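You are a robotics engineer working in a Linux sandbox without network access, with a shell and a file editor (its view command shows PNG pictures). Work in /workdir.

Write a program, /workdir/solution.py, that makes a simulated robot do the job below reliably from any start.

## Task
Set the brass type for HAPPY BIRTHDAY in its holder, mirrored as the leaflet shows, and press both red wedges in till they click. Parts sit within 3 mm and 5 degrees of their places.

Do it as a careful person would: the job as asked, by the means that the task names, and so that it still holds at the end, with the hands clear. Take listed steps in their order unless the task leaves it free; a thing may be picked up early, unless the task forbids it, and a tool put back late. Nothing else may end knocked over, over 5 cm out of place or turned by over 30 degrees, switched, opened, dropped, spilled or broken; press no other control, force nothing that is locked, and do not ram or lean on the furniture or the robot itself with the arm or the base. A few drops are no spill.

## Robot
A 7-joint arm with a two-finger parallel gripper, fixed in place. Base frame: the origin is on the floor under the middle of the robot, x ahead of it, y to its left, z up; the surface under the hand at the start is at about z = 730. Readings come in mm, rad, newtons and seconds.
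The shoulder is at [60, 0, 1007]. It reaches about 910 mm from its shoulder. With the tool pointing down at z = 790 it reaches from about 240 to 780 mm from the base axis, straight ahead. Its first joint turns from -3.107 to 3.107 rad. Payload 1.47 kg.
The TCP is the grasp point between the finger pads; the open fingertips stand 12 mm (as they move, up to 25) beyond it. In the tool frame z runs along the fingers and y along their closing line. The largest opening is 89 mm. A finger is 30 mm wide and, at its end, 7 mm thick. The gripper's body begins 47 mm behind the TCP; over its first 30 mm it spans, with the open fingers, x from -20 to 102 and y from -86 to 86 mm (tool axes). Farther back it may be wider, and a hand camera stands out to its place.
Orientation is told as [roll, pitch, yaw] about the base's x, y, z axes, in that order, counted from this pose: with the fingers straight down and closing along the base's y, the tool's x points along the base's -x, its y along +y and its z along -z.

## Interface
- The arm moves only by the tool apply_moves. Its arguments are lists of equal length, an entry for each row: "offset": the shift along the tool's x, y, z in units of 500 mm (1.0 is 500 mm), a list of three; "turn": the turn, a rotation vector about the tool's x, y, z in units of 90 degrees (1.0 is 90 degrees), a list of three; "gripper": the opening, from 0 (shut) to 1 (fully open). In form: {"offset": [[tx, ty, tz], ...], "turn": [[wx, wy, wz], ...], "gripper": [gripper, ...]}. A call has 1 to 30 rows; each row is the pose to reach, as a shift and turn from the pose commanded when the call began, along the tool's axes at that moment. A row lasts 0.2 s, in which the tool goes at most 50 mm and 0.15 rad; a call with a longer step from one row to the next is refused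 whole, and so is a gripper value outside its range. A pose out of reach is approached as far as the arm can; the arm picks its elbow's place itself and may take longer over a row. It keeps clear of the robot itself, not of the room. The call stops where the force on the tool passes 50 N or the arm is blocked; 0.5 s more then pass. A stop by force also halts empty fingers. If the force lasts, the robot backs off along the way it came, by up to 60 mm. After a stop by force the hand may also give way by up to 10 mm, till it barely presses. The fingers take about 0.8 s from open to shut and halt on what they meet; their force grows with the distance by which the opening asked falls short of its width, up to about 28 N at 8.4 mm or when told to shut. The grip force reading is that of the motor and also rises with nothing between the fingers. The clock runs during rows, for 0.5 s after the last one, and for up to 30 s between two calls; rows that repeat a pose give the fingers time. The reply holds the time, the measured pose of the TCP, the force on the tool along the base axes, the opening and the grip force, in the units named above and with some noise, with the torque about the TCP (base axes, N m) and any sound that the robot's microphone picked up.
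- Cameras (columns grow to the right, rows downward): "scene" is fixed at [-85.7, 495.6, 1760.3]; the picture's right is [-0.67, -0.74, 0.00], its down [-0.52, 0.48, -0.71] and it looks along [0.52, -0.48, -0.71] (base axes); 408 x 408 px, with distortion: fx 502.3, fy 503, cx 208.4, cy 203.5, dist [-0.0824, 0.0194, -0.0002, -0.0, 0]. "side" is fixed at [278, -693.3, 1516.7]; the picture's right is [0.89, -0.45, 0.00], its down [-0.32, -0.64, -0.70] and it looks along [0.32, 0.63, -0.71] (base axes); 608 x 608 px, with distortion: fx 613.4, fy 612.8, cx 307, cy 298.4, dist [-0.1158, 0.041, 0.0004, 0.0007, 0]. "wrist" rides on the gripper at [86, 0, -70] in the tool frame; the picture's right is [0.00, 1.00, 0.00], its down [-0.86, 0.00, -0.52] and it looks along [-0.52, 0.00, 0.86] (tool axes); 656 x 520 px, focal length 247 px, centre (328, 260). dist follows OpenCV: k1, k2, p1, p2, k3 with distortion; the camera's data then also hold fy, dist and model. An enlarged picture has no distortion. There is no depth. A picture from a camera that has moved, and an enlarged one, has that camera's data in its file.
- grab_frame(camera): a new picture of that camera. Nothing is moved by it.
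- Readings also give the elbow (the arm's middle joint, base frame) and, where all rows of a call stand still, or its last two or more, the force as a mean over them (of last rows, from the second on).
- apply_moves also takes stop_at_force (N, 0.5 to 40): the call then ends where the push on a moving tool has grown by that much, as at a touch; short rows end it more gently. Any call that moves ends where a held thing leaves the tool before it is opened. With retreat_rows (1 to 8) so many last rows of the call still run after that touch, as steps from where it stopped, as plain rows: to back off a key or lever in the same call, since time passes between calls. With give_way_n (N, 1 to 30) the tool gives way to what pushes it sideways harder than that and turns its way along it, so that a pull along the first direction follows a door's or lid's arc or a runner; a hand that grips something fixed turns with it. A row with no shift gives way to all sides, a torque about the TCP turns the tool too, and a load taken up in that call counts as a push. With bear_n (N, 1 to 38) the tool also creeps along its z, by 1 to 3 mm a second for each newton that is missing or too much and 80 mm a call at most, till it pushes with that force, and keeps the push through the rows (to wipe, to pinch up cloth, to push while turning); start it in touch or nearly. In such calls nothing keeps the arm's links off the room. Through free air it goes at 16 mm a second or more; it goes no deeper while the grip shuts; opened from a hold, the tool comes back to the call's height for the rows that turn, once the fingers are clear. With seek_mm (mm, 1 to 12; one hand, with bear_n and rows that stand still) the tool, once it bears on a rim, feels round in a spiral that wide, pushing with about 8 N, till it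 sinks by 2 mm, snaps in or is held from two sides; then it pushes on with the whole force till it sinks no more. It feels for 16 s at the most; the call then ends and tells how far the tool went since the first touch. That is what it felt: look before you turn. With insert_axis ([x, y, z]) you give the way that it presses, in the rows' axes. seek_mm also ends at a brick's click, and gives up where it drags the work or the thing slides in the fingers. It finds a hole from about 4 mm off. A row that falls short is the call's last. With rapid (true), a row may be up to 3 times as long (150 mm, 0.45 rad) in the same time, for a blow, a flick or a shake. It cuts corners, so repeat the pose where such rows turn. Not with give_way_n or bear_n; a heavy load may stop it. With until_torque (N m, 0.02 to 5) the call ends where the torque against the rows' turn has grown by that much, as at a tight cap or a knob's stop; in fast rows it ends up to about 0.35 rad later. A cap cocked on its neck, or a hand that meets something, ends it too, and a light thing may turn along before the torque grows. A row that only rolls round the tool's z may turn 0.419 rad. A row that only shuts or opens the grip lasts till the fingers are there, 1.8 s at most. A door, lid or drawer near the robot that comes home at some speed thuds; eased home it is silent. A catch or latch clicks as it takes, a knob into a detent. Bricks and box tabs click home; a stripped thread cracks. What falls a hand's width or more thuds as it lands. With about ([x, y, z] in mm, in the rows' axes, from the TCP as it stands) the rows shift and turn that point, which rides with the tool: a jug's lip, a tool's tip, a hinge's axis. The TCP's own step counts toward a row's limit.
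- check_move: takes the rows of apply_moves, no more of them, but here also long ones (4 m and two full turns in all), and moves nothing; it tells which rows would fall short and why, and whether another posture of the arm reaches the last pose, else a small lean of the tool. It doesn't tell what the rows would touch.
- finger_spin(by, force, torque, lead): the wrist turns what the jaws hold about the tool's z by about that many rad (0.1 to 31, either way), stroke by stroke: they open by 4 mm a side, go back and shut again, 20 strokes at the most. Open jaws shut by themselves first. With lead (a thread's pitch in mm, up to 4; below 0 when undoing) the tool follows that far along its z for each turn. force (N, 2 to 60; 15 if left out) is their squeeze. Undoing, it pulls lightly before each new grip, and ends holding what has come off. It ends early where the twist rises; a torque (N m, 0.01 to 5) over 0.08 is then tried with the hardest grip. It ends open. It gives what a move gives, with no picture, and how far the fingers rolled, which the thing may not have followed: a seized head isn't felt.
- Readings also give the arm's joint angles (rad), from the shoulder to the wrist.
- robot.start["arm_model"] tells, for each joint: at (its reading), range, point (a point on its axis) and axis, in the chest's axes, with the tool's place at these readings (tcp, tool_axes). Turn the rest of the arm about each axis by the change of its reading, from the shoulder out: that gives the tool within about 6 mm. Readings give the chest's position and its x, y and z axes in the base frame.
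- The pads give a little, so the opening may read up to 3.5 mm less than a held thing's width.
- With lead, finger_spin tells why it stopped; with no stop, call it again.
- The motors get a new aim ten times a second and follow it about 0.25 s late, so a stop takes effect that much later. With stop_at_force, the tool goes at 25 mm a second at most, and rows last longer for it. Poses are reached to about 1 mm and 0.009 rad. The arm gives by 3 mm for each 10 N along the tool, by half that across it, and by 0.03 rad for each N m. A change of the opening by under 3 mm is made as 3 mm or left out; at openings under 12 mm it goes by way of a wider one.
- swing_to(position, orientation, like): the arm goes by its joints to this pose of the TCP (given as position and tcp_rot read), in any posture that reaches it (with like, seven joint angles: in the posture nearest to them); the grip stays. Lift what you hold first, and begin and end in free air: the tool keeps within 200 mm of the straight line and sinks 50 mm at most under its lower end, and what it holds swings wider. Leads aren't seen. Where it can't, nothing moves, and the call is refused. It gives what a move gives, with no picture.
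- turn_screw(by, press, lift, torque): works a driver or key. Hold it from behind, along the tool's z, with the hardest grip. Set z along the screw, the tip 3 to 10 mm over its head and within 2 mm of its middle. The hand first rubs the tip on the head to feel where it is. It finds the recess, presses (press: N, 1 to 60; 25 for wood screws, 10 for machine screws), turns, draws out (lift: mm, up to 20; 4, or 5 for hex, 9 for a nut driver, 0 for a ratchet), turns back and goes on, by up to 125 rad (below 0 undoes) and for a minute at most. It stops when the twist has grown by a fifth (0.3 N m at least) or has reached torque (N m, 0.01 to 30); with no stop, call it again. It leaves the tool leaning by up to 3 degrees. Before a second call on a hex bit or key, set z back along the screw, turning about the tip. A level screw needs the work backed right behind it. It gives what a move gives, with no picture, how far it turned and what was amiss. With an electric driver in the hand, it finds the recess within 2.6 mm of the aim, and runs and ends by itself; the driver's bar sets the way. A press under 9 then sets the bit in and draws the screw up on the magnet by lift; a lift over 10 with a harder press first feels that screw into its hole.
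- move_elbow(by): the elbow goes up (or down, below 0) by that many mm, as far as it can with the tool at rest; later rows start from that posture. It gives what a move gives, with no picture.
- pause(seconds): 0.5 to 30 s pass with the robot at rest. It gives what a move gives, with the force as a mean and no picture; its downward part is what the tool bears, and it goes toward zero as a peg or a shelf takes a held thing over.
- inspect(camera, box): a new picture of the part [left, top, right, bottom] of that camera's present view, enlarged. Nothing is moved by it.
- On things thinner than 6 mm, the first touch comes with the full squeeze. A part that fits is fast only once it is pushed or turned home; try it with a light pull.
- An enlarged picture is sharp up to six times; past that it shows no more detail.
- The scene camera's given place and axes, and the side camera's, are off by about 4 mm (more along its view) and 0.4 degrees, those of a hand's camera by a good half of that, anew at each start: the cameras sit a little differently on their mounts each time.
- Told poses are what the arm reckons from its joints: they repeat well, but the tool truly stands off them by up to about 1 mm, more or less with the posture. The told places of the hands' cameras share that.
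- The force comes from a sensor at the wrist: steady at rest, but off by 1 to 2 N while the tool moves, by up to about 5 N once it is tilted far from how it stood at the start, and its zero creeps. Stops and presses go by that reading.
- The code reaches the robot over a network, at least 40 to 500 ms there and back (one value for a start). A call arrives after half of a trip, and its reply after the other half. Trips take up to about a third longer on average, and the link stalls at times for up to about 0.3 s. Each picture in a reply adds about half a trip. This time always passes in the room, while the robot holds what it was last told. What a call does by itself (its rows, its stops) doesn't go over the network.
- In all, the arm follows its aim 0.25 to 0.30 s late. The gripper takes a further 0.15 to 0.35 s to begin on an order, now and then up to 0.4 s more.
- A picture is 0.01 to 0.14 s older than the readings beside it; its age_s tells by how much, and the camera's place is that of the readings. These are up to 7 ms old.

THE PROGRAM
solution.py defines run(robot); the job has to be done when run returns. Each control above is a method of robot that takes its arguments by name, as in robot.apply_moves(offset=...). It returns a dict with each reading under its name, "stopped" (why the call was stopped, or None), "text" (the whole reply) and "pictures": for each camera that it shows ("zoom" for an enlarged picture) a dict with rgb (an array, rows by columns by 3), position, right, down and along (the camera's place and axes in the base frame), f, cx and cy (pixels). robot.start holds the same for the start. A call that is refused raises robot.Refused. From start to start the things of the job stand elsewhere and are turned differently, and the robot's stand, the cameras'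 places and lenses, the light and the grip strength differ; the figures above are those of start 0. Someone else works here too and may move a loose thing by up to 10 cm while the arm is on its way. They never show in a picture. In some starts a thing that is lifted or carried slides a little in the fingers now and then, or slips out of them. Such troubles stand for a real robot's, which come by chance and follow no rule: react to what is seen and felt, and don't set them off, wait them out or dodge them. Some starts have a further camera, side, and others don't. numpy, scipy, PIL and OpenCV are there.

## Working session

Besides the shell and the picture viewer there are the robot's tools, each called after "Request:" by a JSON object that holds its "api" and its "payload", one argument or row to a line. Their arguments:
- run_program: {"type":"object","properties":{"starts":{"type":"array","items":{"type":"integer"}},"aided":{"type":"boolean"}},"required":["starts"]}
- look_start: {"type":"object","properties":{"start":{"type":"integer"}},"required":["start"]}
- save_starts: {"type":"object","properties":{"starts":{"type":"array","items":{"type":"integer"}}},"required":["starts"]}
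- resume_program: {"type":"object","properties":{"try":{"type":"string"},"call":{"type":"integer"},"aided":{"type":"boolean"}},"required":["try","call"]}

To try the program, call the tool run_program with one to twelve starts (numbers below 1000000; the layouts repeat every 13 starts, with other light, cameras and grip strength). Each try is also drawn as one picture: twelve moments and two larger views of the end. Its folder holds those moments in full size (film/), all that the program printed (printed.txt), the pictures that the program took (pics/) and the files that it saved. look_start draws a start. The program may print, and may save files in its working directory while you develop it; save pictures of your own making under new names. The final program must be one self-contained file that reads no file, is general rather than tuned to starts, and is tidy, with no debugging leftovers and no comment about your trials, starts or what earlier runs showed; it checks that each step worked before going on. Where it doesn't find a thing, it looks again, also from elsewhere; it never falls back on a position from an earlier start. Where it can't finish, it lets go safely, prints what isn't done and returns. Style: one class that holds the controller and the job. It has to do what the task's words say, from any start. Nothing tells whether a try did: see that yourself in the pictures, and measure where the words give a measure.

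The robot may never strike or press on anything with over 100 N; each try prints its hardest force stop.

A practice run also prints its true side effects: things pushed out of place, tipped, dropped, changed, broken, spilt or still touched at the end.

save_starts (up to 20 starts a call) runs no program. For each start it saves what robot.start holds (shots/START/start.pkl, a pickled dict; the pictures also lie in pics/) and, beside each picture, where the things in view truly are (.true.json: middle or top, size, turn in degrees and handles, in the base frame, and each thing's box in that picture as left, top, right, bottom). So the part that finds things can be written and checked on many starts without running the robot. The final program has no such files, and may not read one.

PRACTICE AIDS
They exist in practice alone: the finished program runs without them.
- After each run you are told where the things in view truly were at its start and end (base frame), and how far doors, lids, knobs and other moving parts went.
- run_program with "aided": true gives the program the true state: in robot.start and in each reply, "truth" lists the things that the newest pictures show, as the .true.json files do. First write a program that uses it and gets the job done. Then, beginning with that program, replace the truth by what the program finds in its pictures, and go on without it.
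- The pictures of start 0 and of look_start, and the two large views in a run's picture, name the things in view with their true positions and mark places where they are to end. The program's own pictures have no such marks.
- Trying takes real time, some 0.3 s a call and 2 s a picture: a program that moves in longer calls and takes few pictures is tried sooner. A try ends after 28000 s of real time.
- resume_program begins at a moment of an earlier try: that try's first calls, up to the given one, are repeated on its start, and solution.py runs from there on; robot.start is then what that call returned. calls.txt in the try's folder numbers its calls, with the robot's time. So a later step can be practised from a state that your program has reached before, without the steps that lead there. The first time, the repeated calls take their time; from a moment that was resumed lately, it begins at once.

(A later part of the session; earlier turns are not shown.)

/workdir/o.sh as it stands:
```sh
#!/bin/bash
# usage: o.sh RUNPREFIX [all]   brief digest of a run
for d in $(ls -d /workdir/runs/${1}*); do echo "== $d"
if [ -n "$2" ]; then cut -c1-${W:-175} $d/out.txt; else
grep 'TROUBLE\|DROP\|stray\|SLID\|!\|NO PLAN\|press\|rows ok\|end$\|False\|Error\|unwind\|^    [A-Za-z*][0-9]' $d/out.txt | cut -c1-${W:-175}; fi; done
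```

Request:
{"api": "run_program", "payload": {
  "starts": [4,11],
  "aided": true
}}

```text
start 4: the program ran to its end; ended at 1215 s after 714 calls; force stops 0; side effects: none; picture: runs/034_start4/film.png
truly, at the start (base frame, mm): star type middle [482.0, -119.0, 747.0], turned -49.0 degrees; letter h type middle [498.0, 174.0, 751.0], turned -164.0 degrees; letter a type middle [481.0, 1.0, 746.0], turned -53.0 degrees; letter p type middle [655.0, -148.0, 751.0], turned 80.0 degrees; letter p type middle [621.0, 257.0, 751.0], turned -86.0 degrees; letter y type middle [758.0, 287.0, 746.0], turned 114.0 degrees; star type middle [542.0, -249.0, 751.0], turned -89.0 degrees; letter b type middle [606.0, 130.0, 751.0], turned -124.0 degrees; letter i type middle [605.0, -173.0, 751.0], turned 162.0 degrees; letter r type middle [472.0, -242.0, 740.0], turned -148.0 degrees; letter t type middle [652.0, 134.0, 751.0], turned 74.0 degrees; letter h type middle [737.0, 232.0, 751.0], turned 74.0 degrees; letter d type middle [561.0, 307.0, 751.0], turned 113.0 degrees; letter a type middle [611.0, -133.0, 751.0], turned 180.0 degrees; letter y type middle [678.0, -222.0, 751.0], turned -146.0 degrees; locking wedge middle [700.0, 149.0, 746.0], turned 112.0 degrees
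truly, at the end (base frame, mm): star type middle [608.0, 50.0, 759.0], turned 90.0 degrees; letter h type middle [563.0, -9.0, 759.0], turned -90.0 degrees; letter a type middle [564.0, 33.0, 759.0], turned -90.0 degrees; letter p type middle [608.0, 7.0, 759.0], turned -90.0 degrees; letter p type middle [608.0, -11.0, 759.0], turned -90.0 degrees; letter y type middle [563.0, 54.0, 759.0], turned -90.0 degrees; star type middle [608.0, -77.0, 759.0], turned 90.0 degrees; letter b type middle [564.0, -81.0, 759.0], turned -90.0 degrees; letter i type middle [564.0, -65.0, 759.0], turned -90.0 degrees; letter r type middle [564.0, -49.0, 759.0], turned -90.0 degrees; letter t type middle [563.0, -29.0, 759.0], turned -90.0 degrees; letter h type middle [608.0, -53.0, 759.0], turned -90.0 degrees; letter d type middle [564.0, 12.0, 759.0], turned -90.0 degrees; letter a type middle [608.0, -31.0, 759.0], turned -90.0 degrees; letter y type middle [608.0, 27.0, 759.0], turned -90.0 degrees; locking wedge middle [564.0, 73.0, 757.0], turned 89.0 degrees
Starting afresh: the arm stopped on its way (stopped in row 5: the held thing left the tool; the commanded pose is now the measured one).
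Starting afresh: the part slipped out of the fingers.
Starting afresh: the arm stopped on its way (stopped in row 8: the held thing left the tool; the commanded pose is now the measured one).
Starting afresh: the arm stopped on its way (None).
Both rows are set and locked.
#################

start 11: the program ran to its end; ended at 1342 s after 924 calls; force stops 0; side effects: none; picture: runs/034_start11/film.png
truly, at the start (base frame, mm): star type middle [483.0, -36.0, 747.0], turned 42.0 degrees; letter h type middle [480.0, 32.0, 745.0], turned 87.0 degrees; letter a type middle [473.0, -196.0, 741.0], turned 157.0 degrees; letter p type middle [707.0, -191.0, 751.0], turned 96.0 degrees; letter p type middle [511.0, 172.0, 751.0], turned 104.0 degrees; letter y type middle [693.0, 323.0, 751.0], turned 5.0 degrees; star type middle [686.0, -350.0, 746.0], turned 60.0 degrees; letter b type middle [738.0, 192.0, 751.0], turned -179.0 degrees; letter i type middle [624.0, -152.0, 751.0], turned 99.0 degrees; letter r type middle [607.0, -321.0, 751.0], turned 22.0 degrees; letter t type middle [759.0, 108.0, 739.0], turned 0.0 degrees; letter h type middle [502.0, 319.0, 751.0], turned -138.0 degrees; letter d type middle [772.0, 289.0, 743.0], turned 92.0 degrees; letter a type middle [666.0, -161.0, 751.0], turned 96.0 degrees; letter y type middle [620.0, -225.0, 751.0], turned 5.0 degrees; locking wedge middle [688.0, 185.0, 746.0], turned -67.0 degrees
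truly, at the end (base frame, mm): star type middle [608.0, -77.0, 759.0], turned 90.0 degrees; letter h type middle [564.0, -9.0, 759.0], turned -90.0 degrees; letter a type middle [564.0, 33.0, 759.0], turned -90.0 degrees; letter p type middle [608.0, 7.0, 759.0], turned -90.0 degrees; letter p type middle [608.0, -11.0, 759.0], turned -90.0 degrees; letter y type middle [564.0, 54.0, 759.0], turned -90.0 degrees; star type middle [608.0, 51.0, 759.0], turned 90.0 degrees; letter b type middle [563.0, -80.0, 759.0], turned -90.0 degrees; letter i type middle [564.0, -65.0, 759.0], turned 90.0 degrees; letter r type middle [564.0, -49.0, 759.0], turned -90.0 degrees; letter t type middle [564.0, -29.0, 759.0], turned -90.0 degrees; letter h type middle [608.0, -53.0, 759.0], turned -90.0 degrees; letter d type middle [564.0, 12.0, 759.0], turned -90.0 degrees; letter a type middle [608.0, -31.0, 759.0], turned -90.0 degrees; letter y type middle [608.0, 27.0, 759.0], turned -90.0 degrees; locking wedge middle [564.0, 73.0, 757.0], turned 90.0 degrees
Starting afresh: a part is not where it was.
Starting afresh: the arm stopped on its way (stopped in row 9: the held thing left the tool; the commanded pose is now the measured one).
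Starting afresh: the arm stopped on its way (stopped in row 8: the held thing left the tool; the commanded pose is now the measured one).
Starting afresh: the arm stopped on its way (stopped in row 4: the held thing left the tool; the commanded pose is now the measured one).
Starting afresh: the part met something on its way down.
Both rows are set and locked.
#################
```

```bash
cd /workdir && W=170 ./o.sh 034 1 | grep 'SKEW\|TROUBLE\|SLID\|NO PLAN\|end$\|==' | cut -c1-150 | awk '!(/SLID/ && prev ~ /SLID/ && 0){print} {prev=$0}' | head -70; n=$(grep "met something" runs/034_start11/out.txt | sed 's/^\[\([0-9]*\) .*/\1/'); W=190 ./o.sh 034_start11 1 | awk -v n=$n '{k=substr($1,2)+0} k>n-42 && k<=n' | grep -v holder; n=$(grep "way (None" runs/034_start4/out.txt | sed 's/^\[\([0-9]*\) .*/\1/');  grep -v '^#' runs/034_start4/moves.txt | grep -A1 "^\($((n-2))\|$((n-1))\|$n\) " | cut -c1-200
```

```text
== /workdir/runs/034_start11
[65 72s] TROUBLE RuntimeError('a part is not where it was') ['pick', 'relocate', 'relocate']
[113 102s] SKEW 45 * 36.9
[186 231s] SKEW 45 P 30.6
[214 277s] SKEW -15 Y 29.4
[253 339s] SKEW 45 * 36.9
[260 356s] TROUBLE RuntimeError('the arm stopped on its way (stopped in row 9: the held thing left the tool; the commanded pose is now the  ['put', 't
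[305 385s] SKEW -30 * 36.1
[325 424s] TROUBLE RuntimeError('the arm stopped on its way (stopped in row 8: the held thing left the tool; the commanded pose is now the  ['put', 't
[370 454s] SKEW 45 * 36.9
[413 531s] SKEW 30 I 27.7
[419 544s] TROUBLE RuntimeError('the arm stopped on its way (stopped in row 4: the held thing left the tool; the commanded pose is now the  ['pick', '
[478 603s] SKEW 30 R 29.7
[563 762s]   hold SLID [ 0.27 -0.    0.25] -4.6 q0.70 L0.00 w25.1
[563 762s]   hold SLID [ 3.57 -0.02  3.94] 25.9 q1.00 L0.00 w25.1
[597 790s] TROUBLE RuntimeError('the part met something on its way down') ['put']
[683 907s] SKEW -30 H 30.6
[730 1000s] SKEW 45 None 31.1
[924 1342s] MB 322 cpu 92 end
== /workdir/runs/034_start4
[60 80s]   hold SLID [0.95 0.07 0.82] -2.2 q0.87 L0.83 w25.2
[60 80s]   hold SLID [-0.1   0.05  2.38] -1.2 q0.97 L0.89 w25.2
[98 149s] SKEW -30 P 30.8
[134 221s]   hold SLID [1.44 0.05 1.39] 0.5 q0.77 L0.71 w25.2
[134 221s]   hold SLID [-0.51 -0.02  3.82] 2.6 q0.94 L0.78 w25.2
[141 232s] SKEW -30 Y 31.9
[148 247s] TROUBLE RuntimeError('the arm stopped on its way (stopped in row 5: the held thing left the tool; the commanded pose is now the  ['put', 't
[194 288s] SKEW -30 Y 31.9
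[230 364s] SKEW -30 * 36.1
[258 419s] SKEW -15 B 29.2
[311 516s] SKEW -30 R 33.3
[371 645s] SKEW 30 H 32.1
[384 669s] TROUBLE RuntimeError('the part slipped out of the fingers') ['put', 'has_slid', 'has_slid']
[428 710s] SKEW -15 H 29.6
[465 788s] TROUBLE RuntimeError('the arm stopped on its way (stopped in row 8: the held thing left the tool; the commanded pose is now the  ['put', 't
[508 829s] SKEW 45 D 32.3
[571 961s] TROUBLE RuntimeError('the arm stopped on its way (None)') ['pick', 'move']
[645 1079s] SKEW 45 wedge 27.4
[714 1214s] MB 326 cpu 69 end
[557 749s]   hover d [-0.34 -0.17  0.24] 0.3deg q0.88 L0.81
[559 754s]   feel [-0.41 -0.32 -0.33] F [-0.7 -0.1  0.3]
[563 762s]   hold SLID [ 0.27 -0.    0.25] -4.6 q0.70 L0.00 w25.1
[563 762s]   hold SLID [ 3.57 -0.02  3.94] 25.9 q1.00 L0.00 w25.1
[566 766s]   feel [ 0.07 -1.44 30.2 ] F [-0.8  0.6  0.4]
[569 768s]   hold  [0.01 0.   0.01] 0.0 q1.00 L0.00 w25.1
[572 771s]   feel [ 0.77  0.76 30.2 ] F [-0.5  0.6  3.1]
[575 773s]   hold  [0.1  0.   0.08] 0.5 q1.00 L0.00 w25.1
[578 775s]   feel [-0.33 -0.04 30.6 ] F [-3.2 -0.1  5.2]
[581 778s]   hold  [0.1  0.   0.08] 0.5 q1.00 L0.00 w25.1
[584 780s]   feel [ 0.27  0.06 31.7 ] F [-3.2 -0.4  6. ]
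[587 782s]   hold  [0.08 0.   0.07] 0.5 q1.00 L0.00 w25.1
[590 785s]   feel [-0.53 -0.93 30.6 ] F [-0.9  0.3  2.2]
[593 787s]   hold  [0.08 0.   0.06] 0.4 q1.00 L0.00 w25.1
[596 790s]   feel [-0.03  0.56 31.9 ] F [-1.6 -0.1  3.6]
[597 790s] TROUBLE RuntimeError('the part met something on its way down') ['put']
569 958.1 apply_moves rows=7 {'stop_at_force': 8.0} p=[752.9 285.  773.4] F=[ 0.5  0.5 -0.7] w=28.1 q=[ 0.38  1.36  0.04  0.44 -0.04  1.24 -0.01]  
      err [-1.68 -0.21  0.3 ] [-0.35 -0.39 -0.35]
570 960.2 apply_moves rows=2 {} p=[752.9 285.  773.2] F=[ 0.6  0.5 -0.6] w=20.5 q=[ 0.38  1.36  0.04  0.44 -0.04  1.24 -0.01]  
      err [-1.68 -0.21  0.1 ] [-0.35 -0.39 -0.35]
571 961.3 apply_moves rows=4 {} p=[752.9 285.  773.2] F=[ 0.6  0.5 -0.6] w=20.5 q=[ 0.38  1.36  0.04  0.44 -0.04  1.24 -0.01]  
      err [0. 0. 0.] [0. 0. 0.]
```

```bash
cd /workdir && cat src/a_head.py src/b_arm.py
```

```text
"""Sets the brass type for HAPPY BIRTHDAY in its holder and locks both rows with the red wedges.

Lengths are in mm and poses are 4x4 matrices in the base frame. In a part's own frame x runs along
its row, y points to the head of its letter and z to its face. The holder's frame has the same axes
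as the parts that are set in it, and lies in the middle of its rim.
"""
import itertools
from types import SimpleNamespace as Record

import cv2
import numpy as np
from scipy.spatial.transform import Rotation

ROWS = ("*HAPPY*", "BIRTHDAY")
WEDGE = "wedge"

# Body width and mirrored outline (in 0.1 mm, counters after the bars) of each kind of type.
GLYPHS = {
    "*": (27.2, "111,0 42,18 78,78 18,42 0,111 -18,42 -78,78 -42,18 -111,0 -42,-18 -78,-78 -18,-42 "
                "0,-111 18,-42 78,-78 42,-18"),
    "A": (21.5, "-20,102 -85,-83 -100,-89 -100,-102 -17,-102 -17,-89 -37,-84 -21,-37 49,-37 64,-84 "
                "43,-88 43,-102 100,-102 100,-89 86,-83 22,102 | 13,65 41,-15 -14,-15"),
    "B": (19.5, "89,102 -24,102 -49,96 -68,83 -76,67 -76,42 -66,24 -46,8 -78,-7 -89,-28 -89,-58 "
                "-73,-85 -57,-94 -27,-102 89,-102 89,-88 65,-83 65,84 89,89 | 19,-5 19,-82 -15,-82 "
                "-37,-69 -41,-45 -37,-18 -20,-5 | 18,82 18,17 -15,17 -27,34 -27,67 -11,82"),
    "D": (20.7, "96,102 -17,102 -51,92 -74,75 -92,40 -97,-2 -92,-40 -67,-82 -41,-97 -17,-102 96,-102 "
                "96,-89 73,-83 73,84 96,89 | 25,82 25,-81 -13,-81 -32,-69 -42,-49 -46,-14 -46,30 "
                "-36,57 -23,72 -6,82"),
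    "E": (17.9, "82,102 -72,102 -72,50 -55,50 -51,82 15,82 15,13 -28,13 -32,33 -48,33 -48,-29 -33,-29 "
                "-27,-8 15,-8 15,-81 -59,-81 -67,-44 -83,-44 -79,-102 82,-102 82,-88 60,-83 60,84 82,89"),
    "H": (20.9, "-97,102 -97,89 -76,84 -76,-84 -97,-89 -97,-102 -11,-102 -11,-89 -32,-84 -32,-7 32,-7 "
                "32,-84 11,-89 11,-102 97,-102 97,-89 76,-84 76,84 97,89 97,102 11,102 11,89 32,84 "
                "32,13 -32,13 -32,84 -11,89 -11,102"),
    "I": (12.0, "-53,102 -53,89 -27,84 -27,-84 -53,-89 -53,-102 53,-102 53,-89 27,-84 27,84 53,89 53,102"),
    "K": (21.5, "-83,102 -83,90 -61,83 -10,27 -84,-84 -98,-88 -98,-102 -41,-102 21,-7 34,-20 34,-84 "
                "11,-89 11,-102 98,-102 98,-89 76,-84 76,84 98,89 98,102 13,102 13,89 34,84 34,9 "
                "-37,85 -24,89 -24,102"),
    "P": (18.3, "85,102 -32,102 -60,91 -78,73 -85,50 -83,17 -64,-10 -43,-21 12,-22 12,-84 -20,-89 "
                "-20,-102 83,-102 83,-89 61,-84 61,84 85,89 | 12,82 12,-3 -19,0 -34,20 -34,61 -26,75 "
                "-11,82"),
    "R": (19.9, "92,102 -5,102 -32,96 -51,83 -62,59 -62,28 -55,8 -32,-15 -73,-82 -92,-89 -92,-102 "
                "-36,-102 11,-16 29,-16 29,-84 9,-89 9,-102 92,-102 92,-89 72,-84 72,84 92,89 | -6,81 "
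                "28,81 28,4 0,4 -17,17 -21,48 -16,72"),
    "T": (19.0, "-89,102 -89,44 -73,44 -68,81 -22,81 -22,-84 -50,-89 -50,-102 50,-102 50,-89 22,-84 "
                "22,81 68,81 73,44 89,44 89,102"),
    "Y": (20.4, "97,102 2,102 2,89 24,84 -15,8 -53,84 -32,89 -32,102 -97,102 -97,89 -77,83 -25,-22 "
                "-25,-84 -54,-89 -54,-102 49,-102 49,-89 21,-84 21,-24 76,83 97,89"),
}
TYPE_HALF_DEPTH, TYPE_HALF_HEIGHT, RELIEF = 12.5, 10.3, 2.6
WEDGE_LEVELS = ((-10, 3.85, 11.5), (-3.1, 6.85, 12.5), (9, 6.85, 12.5), (10, 5.85, 11.5))

# Sizes and colours of the things on the bench; their places come from the pictures.
TABLE_GUESS = 730.0
BOARD_HALF = np.array([330.0, 125.0, 4.5])
HOLDER_HALF = np.array([95.0, 43.2, 9.0])
CHANNEL_HALF, CHANNEL_DEPTH, ROW_OFFSET = (85.0, 13.15), 10.0, 22.15
LEAFLET_HALF_WIDTH, LEAFLET_HEIGHT, LEAFLET_LEAN = 210.0, 300.0, 25.0
WOOD_MINUS_MAT = np.array([0.35, -0.09], np.float32)

FULL_OPENING = 89.0
HOVER = 55.0
FREE = (3, 3, 3, 0.2, 0.2, 0.2)  # The doubt in shift and turn about a part that may lie in any way.

UP = np.array([0.0, 0.0, 1.0])
DOWNWARD = np.diag([-1.0, 1.0, -1.0])
CORNERS = np.array(list(itertools.product((-1.0, 1.0), repeat=3)))
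QUARTER_TURNS = Rotation.create_group("O").as_matrix().round()
BENCH_GRID = np.array([[(x, y, 0.0) for y in range(-800, 800, 4)] for x in range(100, 1000, 4)])


def unit(v):
    return v / np.maximum(np.linalg.norm(v, axis=-1, keepdims=True), 1e-9)


def ramp(x, zero, one):
    """Rises from 0 to 1 between two values."""
    return np.clip((x - zero) / (one - zero), 0, 1)


def rot(vector):
    return Rotation.from_rotvec(vector).as_matrix()


def spin(axis, degrees):
    return rot(np.eye(3)[axis] * np.radians(degrees))


def rotvec(R):
    return Rotation.from_matrix(R).as_rotvec()


def pose(R=np.eye(3), p=(0, 0, 0)):
    T = np.eye(4)
    T[:3, :3], T[:3, 3] = R, p
    return T


def shifted(T, by):
    return pose(T[:3, :3], T[:3, 3] + by)


def inv(T):
    return pose(T[:3, :3].T, -T[:3, :3].T @ T[:3, 3])


def moved(T, points):
    return np.asarray(points, float) @ T[:3, :3].T + T[:3, 3]


def attitude(yaw, tilt=0.0):
    """Tool axes; at yaw 180 the camera is on the far side, and a positive tilt lifts that side."""
    return spin(2, yaw) @ spin(1, tilt) @ DOWNWARD


def difference(A, B):
    """The distance and the angle in degrees between two poses."""
    return np.linalg.norm(A[:3, 3] - B[:3, 3]), np.degrees(np.linalg.norm(rotvec(A[:3, :3].T @ B[:3, :3])))


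def turn_between(a, b):
    axis = np.cross(a, b)
    return rot(unit(axis) * np.arctan2(np.linalg.norm(axis), a @ b))


def box(low, high):
    """A box as the matrix that maps CORNERS to its corners."""
    return pose(np.diag(np.abs(np.subtract(high, low)) / 2), np.add(high, low) / 2)


def gaps(movers, obstacles, shifts=np.zeros((1, 3))):
    """The least distance between two sets of boxes for each shift of the first, by separating axes."""
    a, b = np.broadcast_arrays(movers[:, None, :3, :3].swapaxes(2, 3), obstacles[None, :, :3, :3].swapaxes(2, 3))
    edges = np.concatenate([a, b], 2).reshape(-1, 6, 3)
    across = np.cross(edges[:, :3, None], edges[:, None, 3:]).reshape(-1, 9, 3) + 1e-6
    axes = unit(np.concatenate([edges, across], 1))
    extent = np.abs(axes @ edges.swapaxes(1, 2)).sum(2)
    apart = axes @ (movers[:, None, :3, 3] - obstacles[None, :, :3, 3]).reshape(-1, 3, 1)
    nominal = (np.abs(apart[..., 0]) - extent).max(1)
    near = nominal <= max(nominal.min(), np.linalg.norm(shifts, axis=1).max() + 20)
    return (np.abs(apart[near] + axes[near] @ shifts.T) - extent[near, :, None]).max(1).min(0)


def fingertip(opening):
    """How far the fingers reach beyond the TCP."""
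    return np.sqrt(55 ** 2 - (opening / 2 - 9.035) ** 2) - 30.04


def fingers(narrow, wide):
    """The space that the fingers sweep between two openings, as boxes in the tool frame."""
    tip, inner, outer = fingertip(narrow), narrow / 2, wide / 2
    links = ((15.2, 7, -25, tip), (8, 14, -25, tip - 8.5), (14, 50, -70, -25))
    return np.array([box((-x, side * inner, back), (x, side * (outer + thickness), front))
                     for x, thickness, back, front in links for side in (1, -1)])


def hand(narrow, wide):
    """The fingers, the gripper's body, the camera with its bracket, and the wrist."""
    camera = pose(spin(1, -31), (91, 0, -82.7)) @ box((-13, -15, -13), (13, 15, 13))
    rest = [box((-37, -52, -150), (37, 52, -47)), box((0, -15, -105), (85, 15, -78)),
            box((-57, -25, -120), (-34, 25, -82)), box((-48, -48, -290), (48, 48, -150))]
    return np.concatenate([fingers(narrow, wide), [camera], rest])


def solid(levels):
    """A convex body from its rectangular sections (z, half x, half y); its top is the last face."""
    points = np.array([(a * x, b * y, z) for z, x, y in levels for a, b in ((1, 1), (-1, 1), (-1, -1), (1, -1))])
    top = len(points) - 4
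    sides = [(k + i, k + (i + 1) % 4, k + 4 + (i + 1) % 4, k + 4 + i) for k in range(0, top, 4) for i in range(4)]
    faces = np.array([(3, 2, 1, 0)] + sides + [range(top, top + 4)])
    owner = {(face[i], face[(i + 1) % 4]): k for k, face in enumerate(faces) for i in range(4)}
    edges = np.array([edge for edge in owner if edge[0] < edge[1]])
    left, right = np.array([(owner[a, b], owner[b, a]) for a, b in edges]).T
    normals = unit(np.cross(points[faces[:, 2]] - points[faces[:, 0]], points[faces[:, 3]] - points[faces[:, 1]]))
    return Record(points=points, faces=faces, edges=edges, left=left, right=right, normals=normals)


def new_part(label, T, half=None):
    """A wedge, a piece of type, or (label None) a piece of type that has not been read yet."""
    if label == WEDGE:
        body = solid(WEDGE_LEVELS)
    else:
        x, y, z = half if label is None else (GLYPHS[label][0] / 2, TYPE_HALF_DEPTH, TYPE_HALF_HEIGHT)
        body = solid([(-z, x - 1, y - 1), (1 - z, x, y), (z, x, y)])
    half = body.points.max(0)
    return Record(label=label, pose=T, body=body, half=half, hull=box(-half, half + UP * RELIEF * (label != WEDGE)),
                  paint="red" if label == WEDGE else "brass", score=0.0, likeness=None,
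                  flat=False, staged=False, studied=False)


def outlines(label):
    """The closed outlines of a letter as it shows on the face of its type."""
    return [np.array([p.split(",") for p in ring.split()], float) / 10 for ring in GLYPHS[label][1].split("|")]


def pieces(segments, length):
    """Cuts line segments into pieces of about the given length."""
    cuts = [np.linspace(a, b, max(1, round(np.linalg.norm(np.subtract(b, a)) / length)) + 1) for a, b in segments]
    return np.array([pair for cut in cuts for pair in zip(cut[:-1], cut[1:])]).reshape(-1, 2, 3)


def rim(half_x, half_y):
    """The four sides of a rectangle."""
    ring = np.array([(half_x, half_y, 0), (-half_x, half_y, 0), (-half_x, -half_y, 0), (half_x, -half_y, 0)])
    return list(zip(ring, np.roll(ring, -1, 0)))


def silhouette(shape, eye, face_shows=True, least=0.0):
    """The edges that bound a body as seen from a point, and how squarely each face is seen."""
    facing = (unit(eye - shape.points[shape.faces[:, 0]]) * shape.normals).sum(1)
    facing[-1] = facing[-1] if face_shows else -1
    segments, left, right = shape.points[shape.edges], facing[shape.left], facing[shape.right]
    return np.r_[segments[(left > least) & (right <= 0)], segments[(right > least) & (left <= 0), ::-1]], facing


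def project(view, points):
    """The pixels at which a picture shows points."""
    local = (points - view.pose[:3, 3]) @ view.pose[:3, :3]
    return view.centre + view.f * local[..., :2] / np.maximum(local[..., 2:], 1)


def to_map(shares):
    """Packs values from 0 to 1 into bytes."""
    return (255 * shares + 0.5).astype(np.uint8)


def sample(image, pixels):
    """An image's values at pixels, interpolated; those of a packed map run from 0 to 1."""
    grid = pixels.reshape(len(pixels), -1, 2).astype(np.float32)
    values = cv2.remap(image, grid, None, cv2.INTER_LINEAR, borderMode=cv2.BORDER_REPLICATE)
    return values.reshape(pixels.shape[:-1]) / np.float32(255 if image.dtype == np.uint8 else 1)


def blank(image, view, boxes, margin=1.5):
    """Zeroes the part of a picture that boxes cover."""
    for B in boxes:
        corners = moved(B, CORNERS * (1 + margin / np.linalg.norm(B[:3, :3], axis=0)))
        if moved(inv(view.pose), corners)[:, 2].max() > 20:
            pixels = project(view, corners).clip(-30000, 30000).round().astype(np.int32)
            cv2.fillConvexPoly(image, cv2.convexHull(pixels), 0)
    return image


def chroma(rgb):
    """Log ratios of red and blue to green, which neither shade nor exposure change."""
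    logs = np.log(cv2.GaussianBlur(rgb.astype(np.float32), (0, 0), 0.8) + 4)
    return logs[..., [0, 2]] - logs[..., 1:2]


class Typesetter:
    """The controller and the job. A step that fails raises RuntimeError and is tried afresh."""

    def __init__(self, robot):
        self.robot, self.reading = robot, robot.start
        self.aim, self.opening = self.measured(), FULL_OPENING
        self.arm = {name: np.array(value) for name, value in robot.start["arm_model"].items()}
        self.chest = pose(np.array(robot.start["chest axes"]).T, robot.start["chest position"])
        self.shoulder = moved(self.chest, self.arm["point"][0])
        self.mount = pose(spin(1, -31.1) @ spin(2, 90), (85.7, 0, -70.2))
        self.rng = np.random.default_rng(0)
        self.stencils = {label: self.stencil(label) for label in GLYPHS}
        self.wood = self.board = self.holder = self.leaflet = None
        self.bench = self.spots = None
        self.parts, self.held, self.grip = [], None, None
        self.intent, self.shunned = pose(), []
        self.rows = [self.lay_out(text, y) for text, y in zip(ROWS, (ROW_OFFSET, -ROW_OFFSET))]
        self.slots = [slot for row in self.rows for slot in row[:-1]] + [row[-1] for row in self.rows]
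        self.current = self.slots[0]

    # ---------------------------------------------------------------- the arm

    def measured(self):
        """The tool's pose by the last reading."""
        R = Rotation.from_euler("xyz", self.reading["tcp_rot"]).as_matrix()
        return pose(R @ DOWNWARD, self.reading["position"])

    def forward(self, q):
        """The tool's pose, and the joints' places and axes, at given joint angles."""
        T, points, axes = self.chest, [], []
        turns = rot(self.arm["axis"] * (q - self.arm["at"])[:, None])
        for R, point, axis in zip(turns, self.arm["point"], self.arm["axis"]):
            points.append(moved(T, point))
            axes.append(T[:3, :3] @ axis)
            T = T @ pose(R, point - R @ point)
        return T @ pose(self.arm["tool_axes"].T, self.arm["tcp"]), np.array(points), np.array(axes)

    def bearing(self, p):
        return np.arctan2(p[1] - self.shoulder[1], p[0] - self.shoulder[0])

    def rest_attitude(self, p, z):
        """The tool's axes with the last joint at about the middle of its range."""
        return turn_between(-UP, z) @ attitude(180 + np.degrees(self.bearing(p)))

    def twist(self, T):
        """How far a pose winds the last joint from its middle."""
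        R = self.rest_attitude(T[:3, 3], T[:3, 2]).T @ T[:3, :3]
        return np.arctan2(R[1, 0], R[0, 0])

    def posture(self, T):
        """Joint angles that reach a pose with the elbow up and the wrist in the clear, or None."""
        q = np.array([self.bearing(T[:3, 3]), 0.5, 0, 1.7, 0, 0.9, self.twist(T)])
        low, high = self.arm["range"].T + [[0.1], [-0.1]]
        low[3:6], high[4], weight = (0.5, -1.9, 0.15), 1.9, np.array([1, 1, 0.2, 1, 1, 1, 1])
        for _ in range(30):
            tool, points, axes = self.forward(q)
            error = np.r_[(T[:3, 3] - tool[:3, 3]) / 300, rotvec(T[:3, :3] @ tool[:3, :3].T)]
            if np.abs(error).max() < 2e-3:
                return q if points[5, 2] > TABLE_GUESS + 120 and abs(q[2]) < 0.6 else None
            J = np.r_[np.cross(axes, tool[:3, 3] - points).T / 300, axes.T] * weight
            step = weight * (J.T @ np.linalg.solve(J @ J.T + 1e-3 * np.eye(6), error))
            q = np.clip(q + step / max(1, np.abs(step).max() / 0.4), low, high)
        return None

    def reaches(self, *poses):
        return all(self.posture(T) is not None for T in poses)

    def line(self, A, B, step=40.0):
        """Poses along the straight way from A to B that never wind the wrist past its stop."""
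        a, b = self.twist(A), self.twist(B)
        lean = np.arccos(np.clip(A[:3, 2] @ B[:3, 2], -1, 1))
        angle = np.hypot(abs(b - a - self.bearing(B[:3, 3]) + self.bearing(A[:3, 3])), lean) + 0.3 * lean
        count = int(np.ceil(max(difference(A, B)[0] / step, angle * 340 / step, 1)))
        path = []
        for s in np.arange(1, count + 1) / count:
            p, z = (1 - s) * A[:3, 3] + s * B[:3, 3], unit((1 - s) * A[:3, 2] + s * B[:3, 2])
            path.append(pose(self.rest_attitude(p, z) @ rot(UP * ((1 - s) * a + s * b)), p))
        return path

    def follow(self, path, opening=None, **options):
        """Runs through poses, one a row; tells whether the last one was reached."""
        self.opening = self.opening if opening is None else opening
        for first in range(0, len(path), 30):
            rows = [inv(self.aim) @ T for T in path[first:first + 30]]
            self.reading = self.robot.apply_moves(offset=[(T[:3, 3] / 500).tolist() for T in rows],
                                                  turn=[(rotvec(T[:3, :3]) / (np.pi / 2)).tolist() for T in rows],
                                                  gripper=[float(min(self.opening / FULL_OPENING, 1))] * len(rows),
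                                                  **options)
            self.aim = path[first:first + 30][-1]
            distance, angle = difference(self.aim, self.measured())
            if self.reading["stopped"] or distance > 4 or angle > 2.5:
                self.aim = self.measured()
                return False
        return True

    def move(self, path, opening=None):
        """Runs through poses in free air, and fails if the arm does not get there."""
        if not self.follow(path + path[-1:], opening):
            raise RuntimeError(f"the arm stopped on its way ({self.reading['stopped']})")

    def feel(self, goal, force=8.0):
        """Goes straight to a pose, slowly at the end, unless it meets something; tells how far it fell short."""
        way = difference(self.aim, goal)[0]
        near = shifted(goal, (self.aim - goal)[:3, 3] * min(1, 6 / max(way, 1)))
        approach = self.line(self.aim, near, 20) if way > 6 else []
        self.follow(approach + self.line(near, goal, 2) + [goal], stop_at_force=force)
        return difference(self.measured(), goal)[0]

    def set_opening(self, opening):
        self.follow([self.aim] * 2, opening)

    def swing(self, T):
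        """Goes to a pose by the joints, into the usual posture."""
        orientation = Rotation.from_matrix(T[:3, :3] @ DOWNWARD).as_euler("xyz")
        self.reading = self.robot.swing_to(position=T[:3, 3].tolist(), orientation=orientation.tolist(),
                                           like=self.posture(T).tolist())
        self.aim = T

    def unwind(self):
        """Draws the hand up and in, and takes the arm by its joints to its usual posture."""
        raised = shifted(self.aim, UP * np.clip(TABLE_GUESS + 250 - self.aim[2, 3], 0, 80))
        p = self.shoulder + 440 * unit((self.aim[:3, 3] - self.shoulder) * (1, 1, 0)) - 30 * UP
        clear = pose(self.rest_attitude(p, -UP), p)
        self.follow(self.line(self.aim, raised) + self.line(raised, pose(raised[:3, :3], p)))
        self.swing(clear)

    def mend_posture(self):
        """Undoes the drift of the elbow and of the wrist that long moves bring about."""
        q = np.array(self.reading["joint angles"])
        sideways = unit(np.cross(UP, self.forward(q)[1][5] - self.shoulder))
        if abs(q[2]) > 1.4 or abs(q[4]) > 2 or q[5] < 0:
            self.unwind()
        elif abs(sideways @ (self.reading["elbow"] - self.shoulder)) > 50:
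            self.reading = self.robot.move_elbow(by=300)

    def travel(self, goal, opening=None):
        """Goes to a pose by the shortest way that keeps the hand and its load clear of everything."""
        if self.held is None:
            self.mend_posture()
            movers = hand(*sorted((self.reading["width"], self.opening if opening is None else opening)))
        else:
            movers = np.r_[hand(self.reading["width"], self.reading["width"]), [inv(self.grip) @ self.held.hull]]
        obstacles = self.obstacles(self.held)

        def room(T):
            return gaps(T @ movers, obstacles)[0]

        def way_out(T, back, up, inward):
            stops = [T, T @ pose(p=-UP * back)] if back else [T]
            T = stops[-1]
            outward = (T[:3, 3] - self.shoulder) * (1, 1, 0)
            if inward < 200:
                return stops + [shifted(T, up * UP - inward * unit(outward))] if up else stops
            p = T[:3, 3] + up * UP - outward + 500 * unit(outward)
            return stops + [pose(self.rest_attitude(p, -UP) @ rot(UP * self.twist(T)), p)]

        needed, doubtful = min(room(self.aim), room(goal), 15) - 1, []
        detours = ((0, 0, 0), (0, 15, 0), (0, 50, 0), (0, 30, 70), (150, 0, 0), (0, 120, 120), (0, 100, 200),
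                   (150, 50, 200))
        for first, last in sorted(itertools.product(detours, repeat=2), key=np.sum):
            stops = way_out(self.aim, *first) + way_out(goal, *last)[::-1]
            legs = list(zip(stops, stops[1:]))
            if all(room(T) > needed for leg in legs for T in self.line(*leg, 14)):
                path = [T for leg in legs for T in self.line(*leg) + [leg[1]]]
                if self.reaches(*path[::3]):
                    return self.move(path[:-1], opening)
                doubtful.append(path)
        if not doubtful:
            raise RuntimeError("no clear way")
        return self.move(doubtful[-1][:-1], opening)
```

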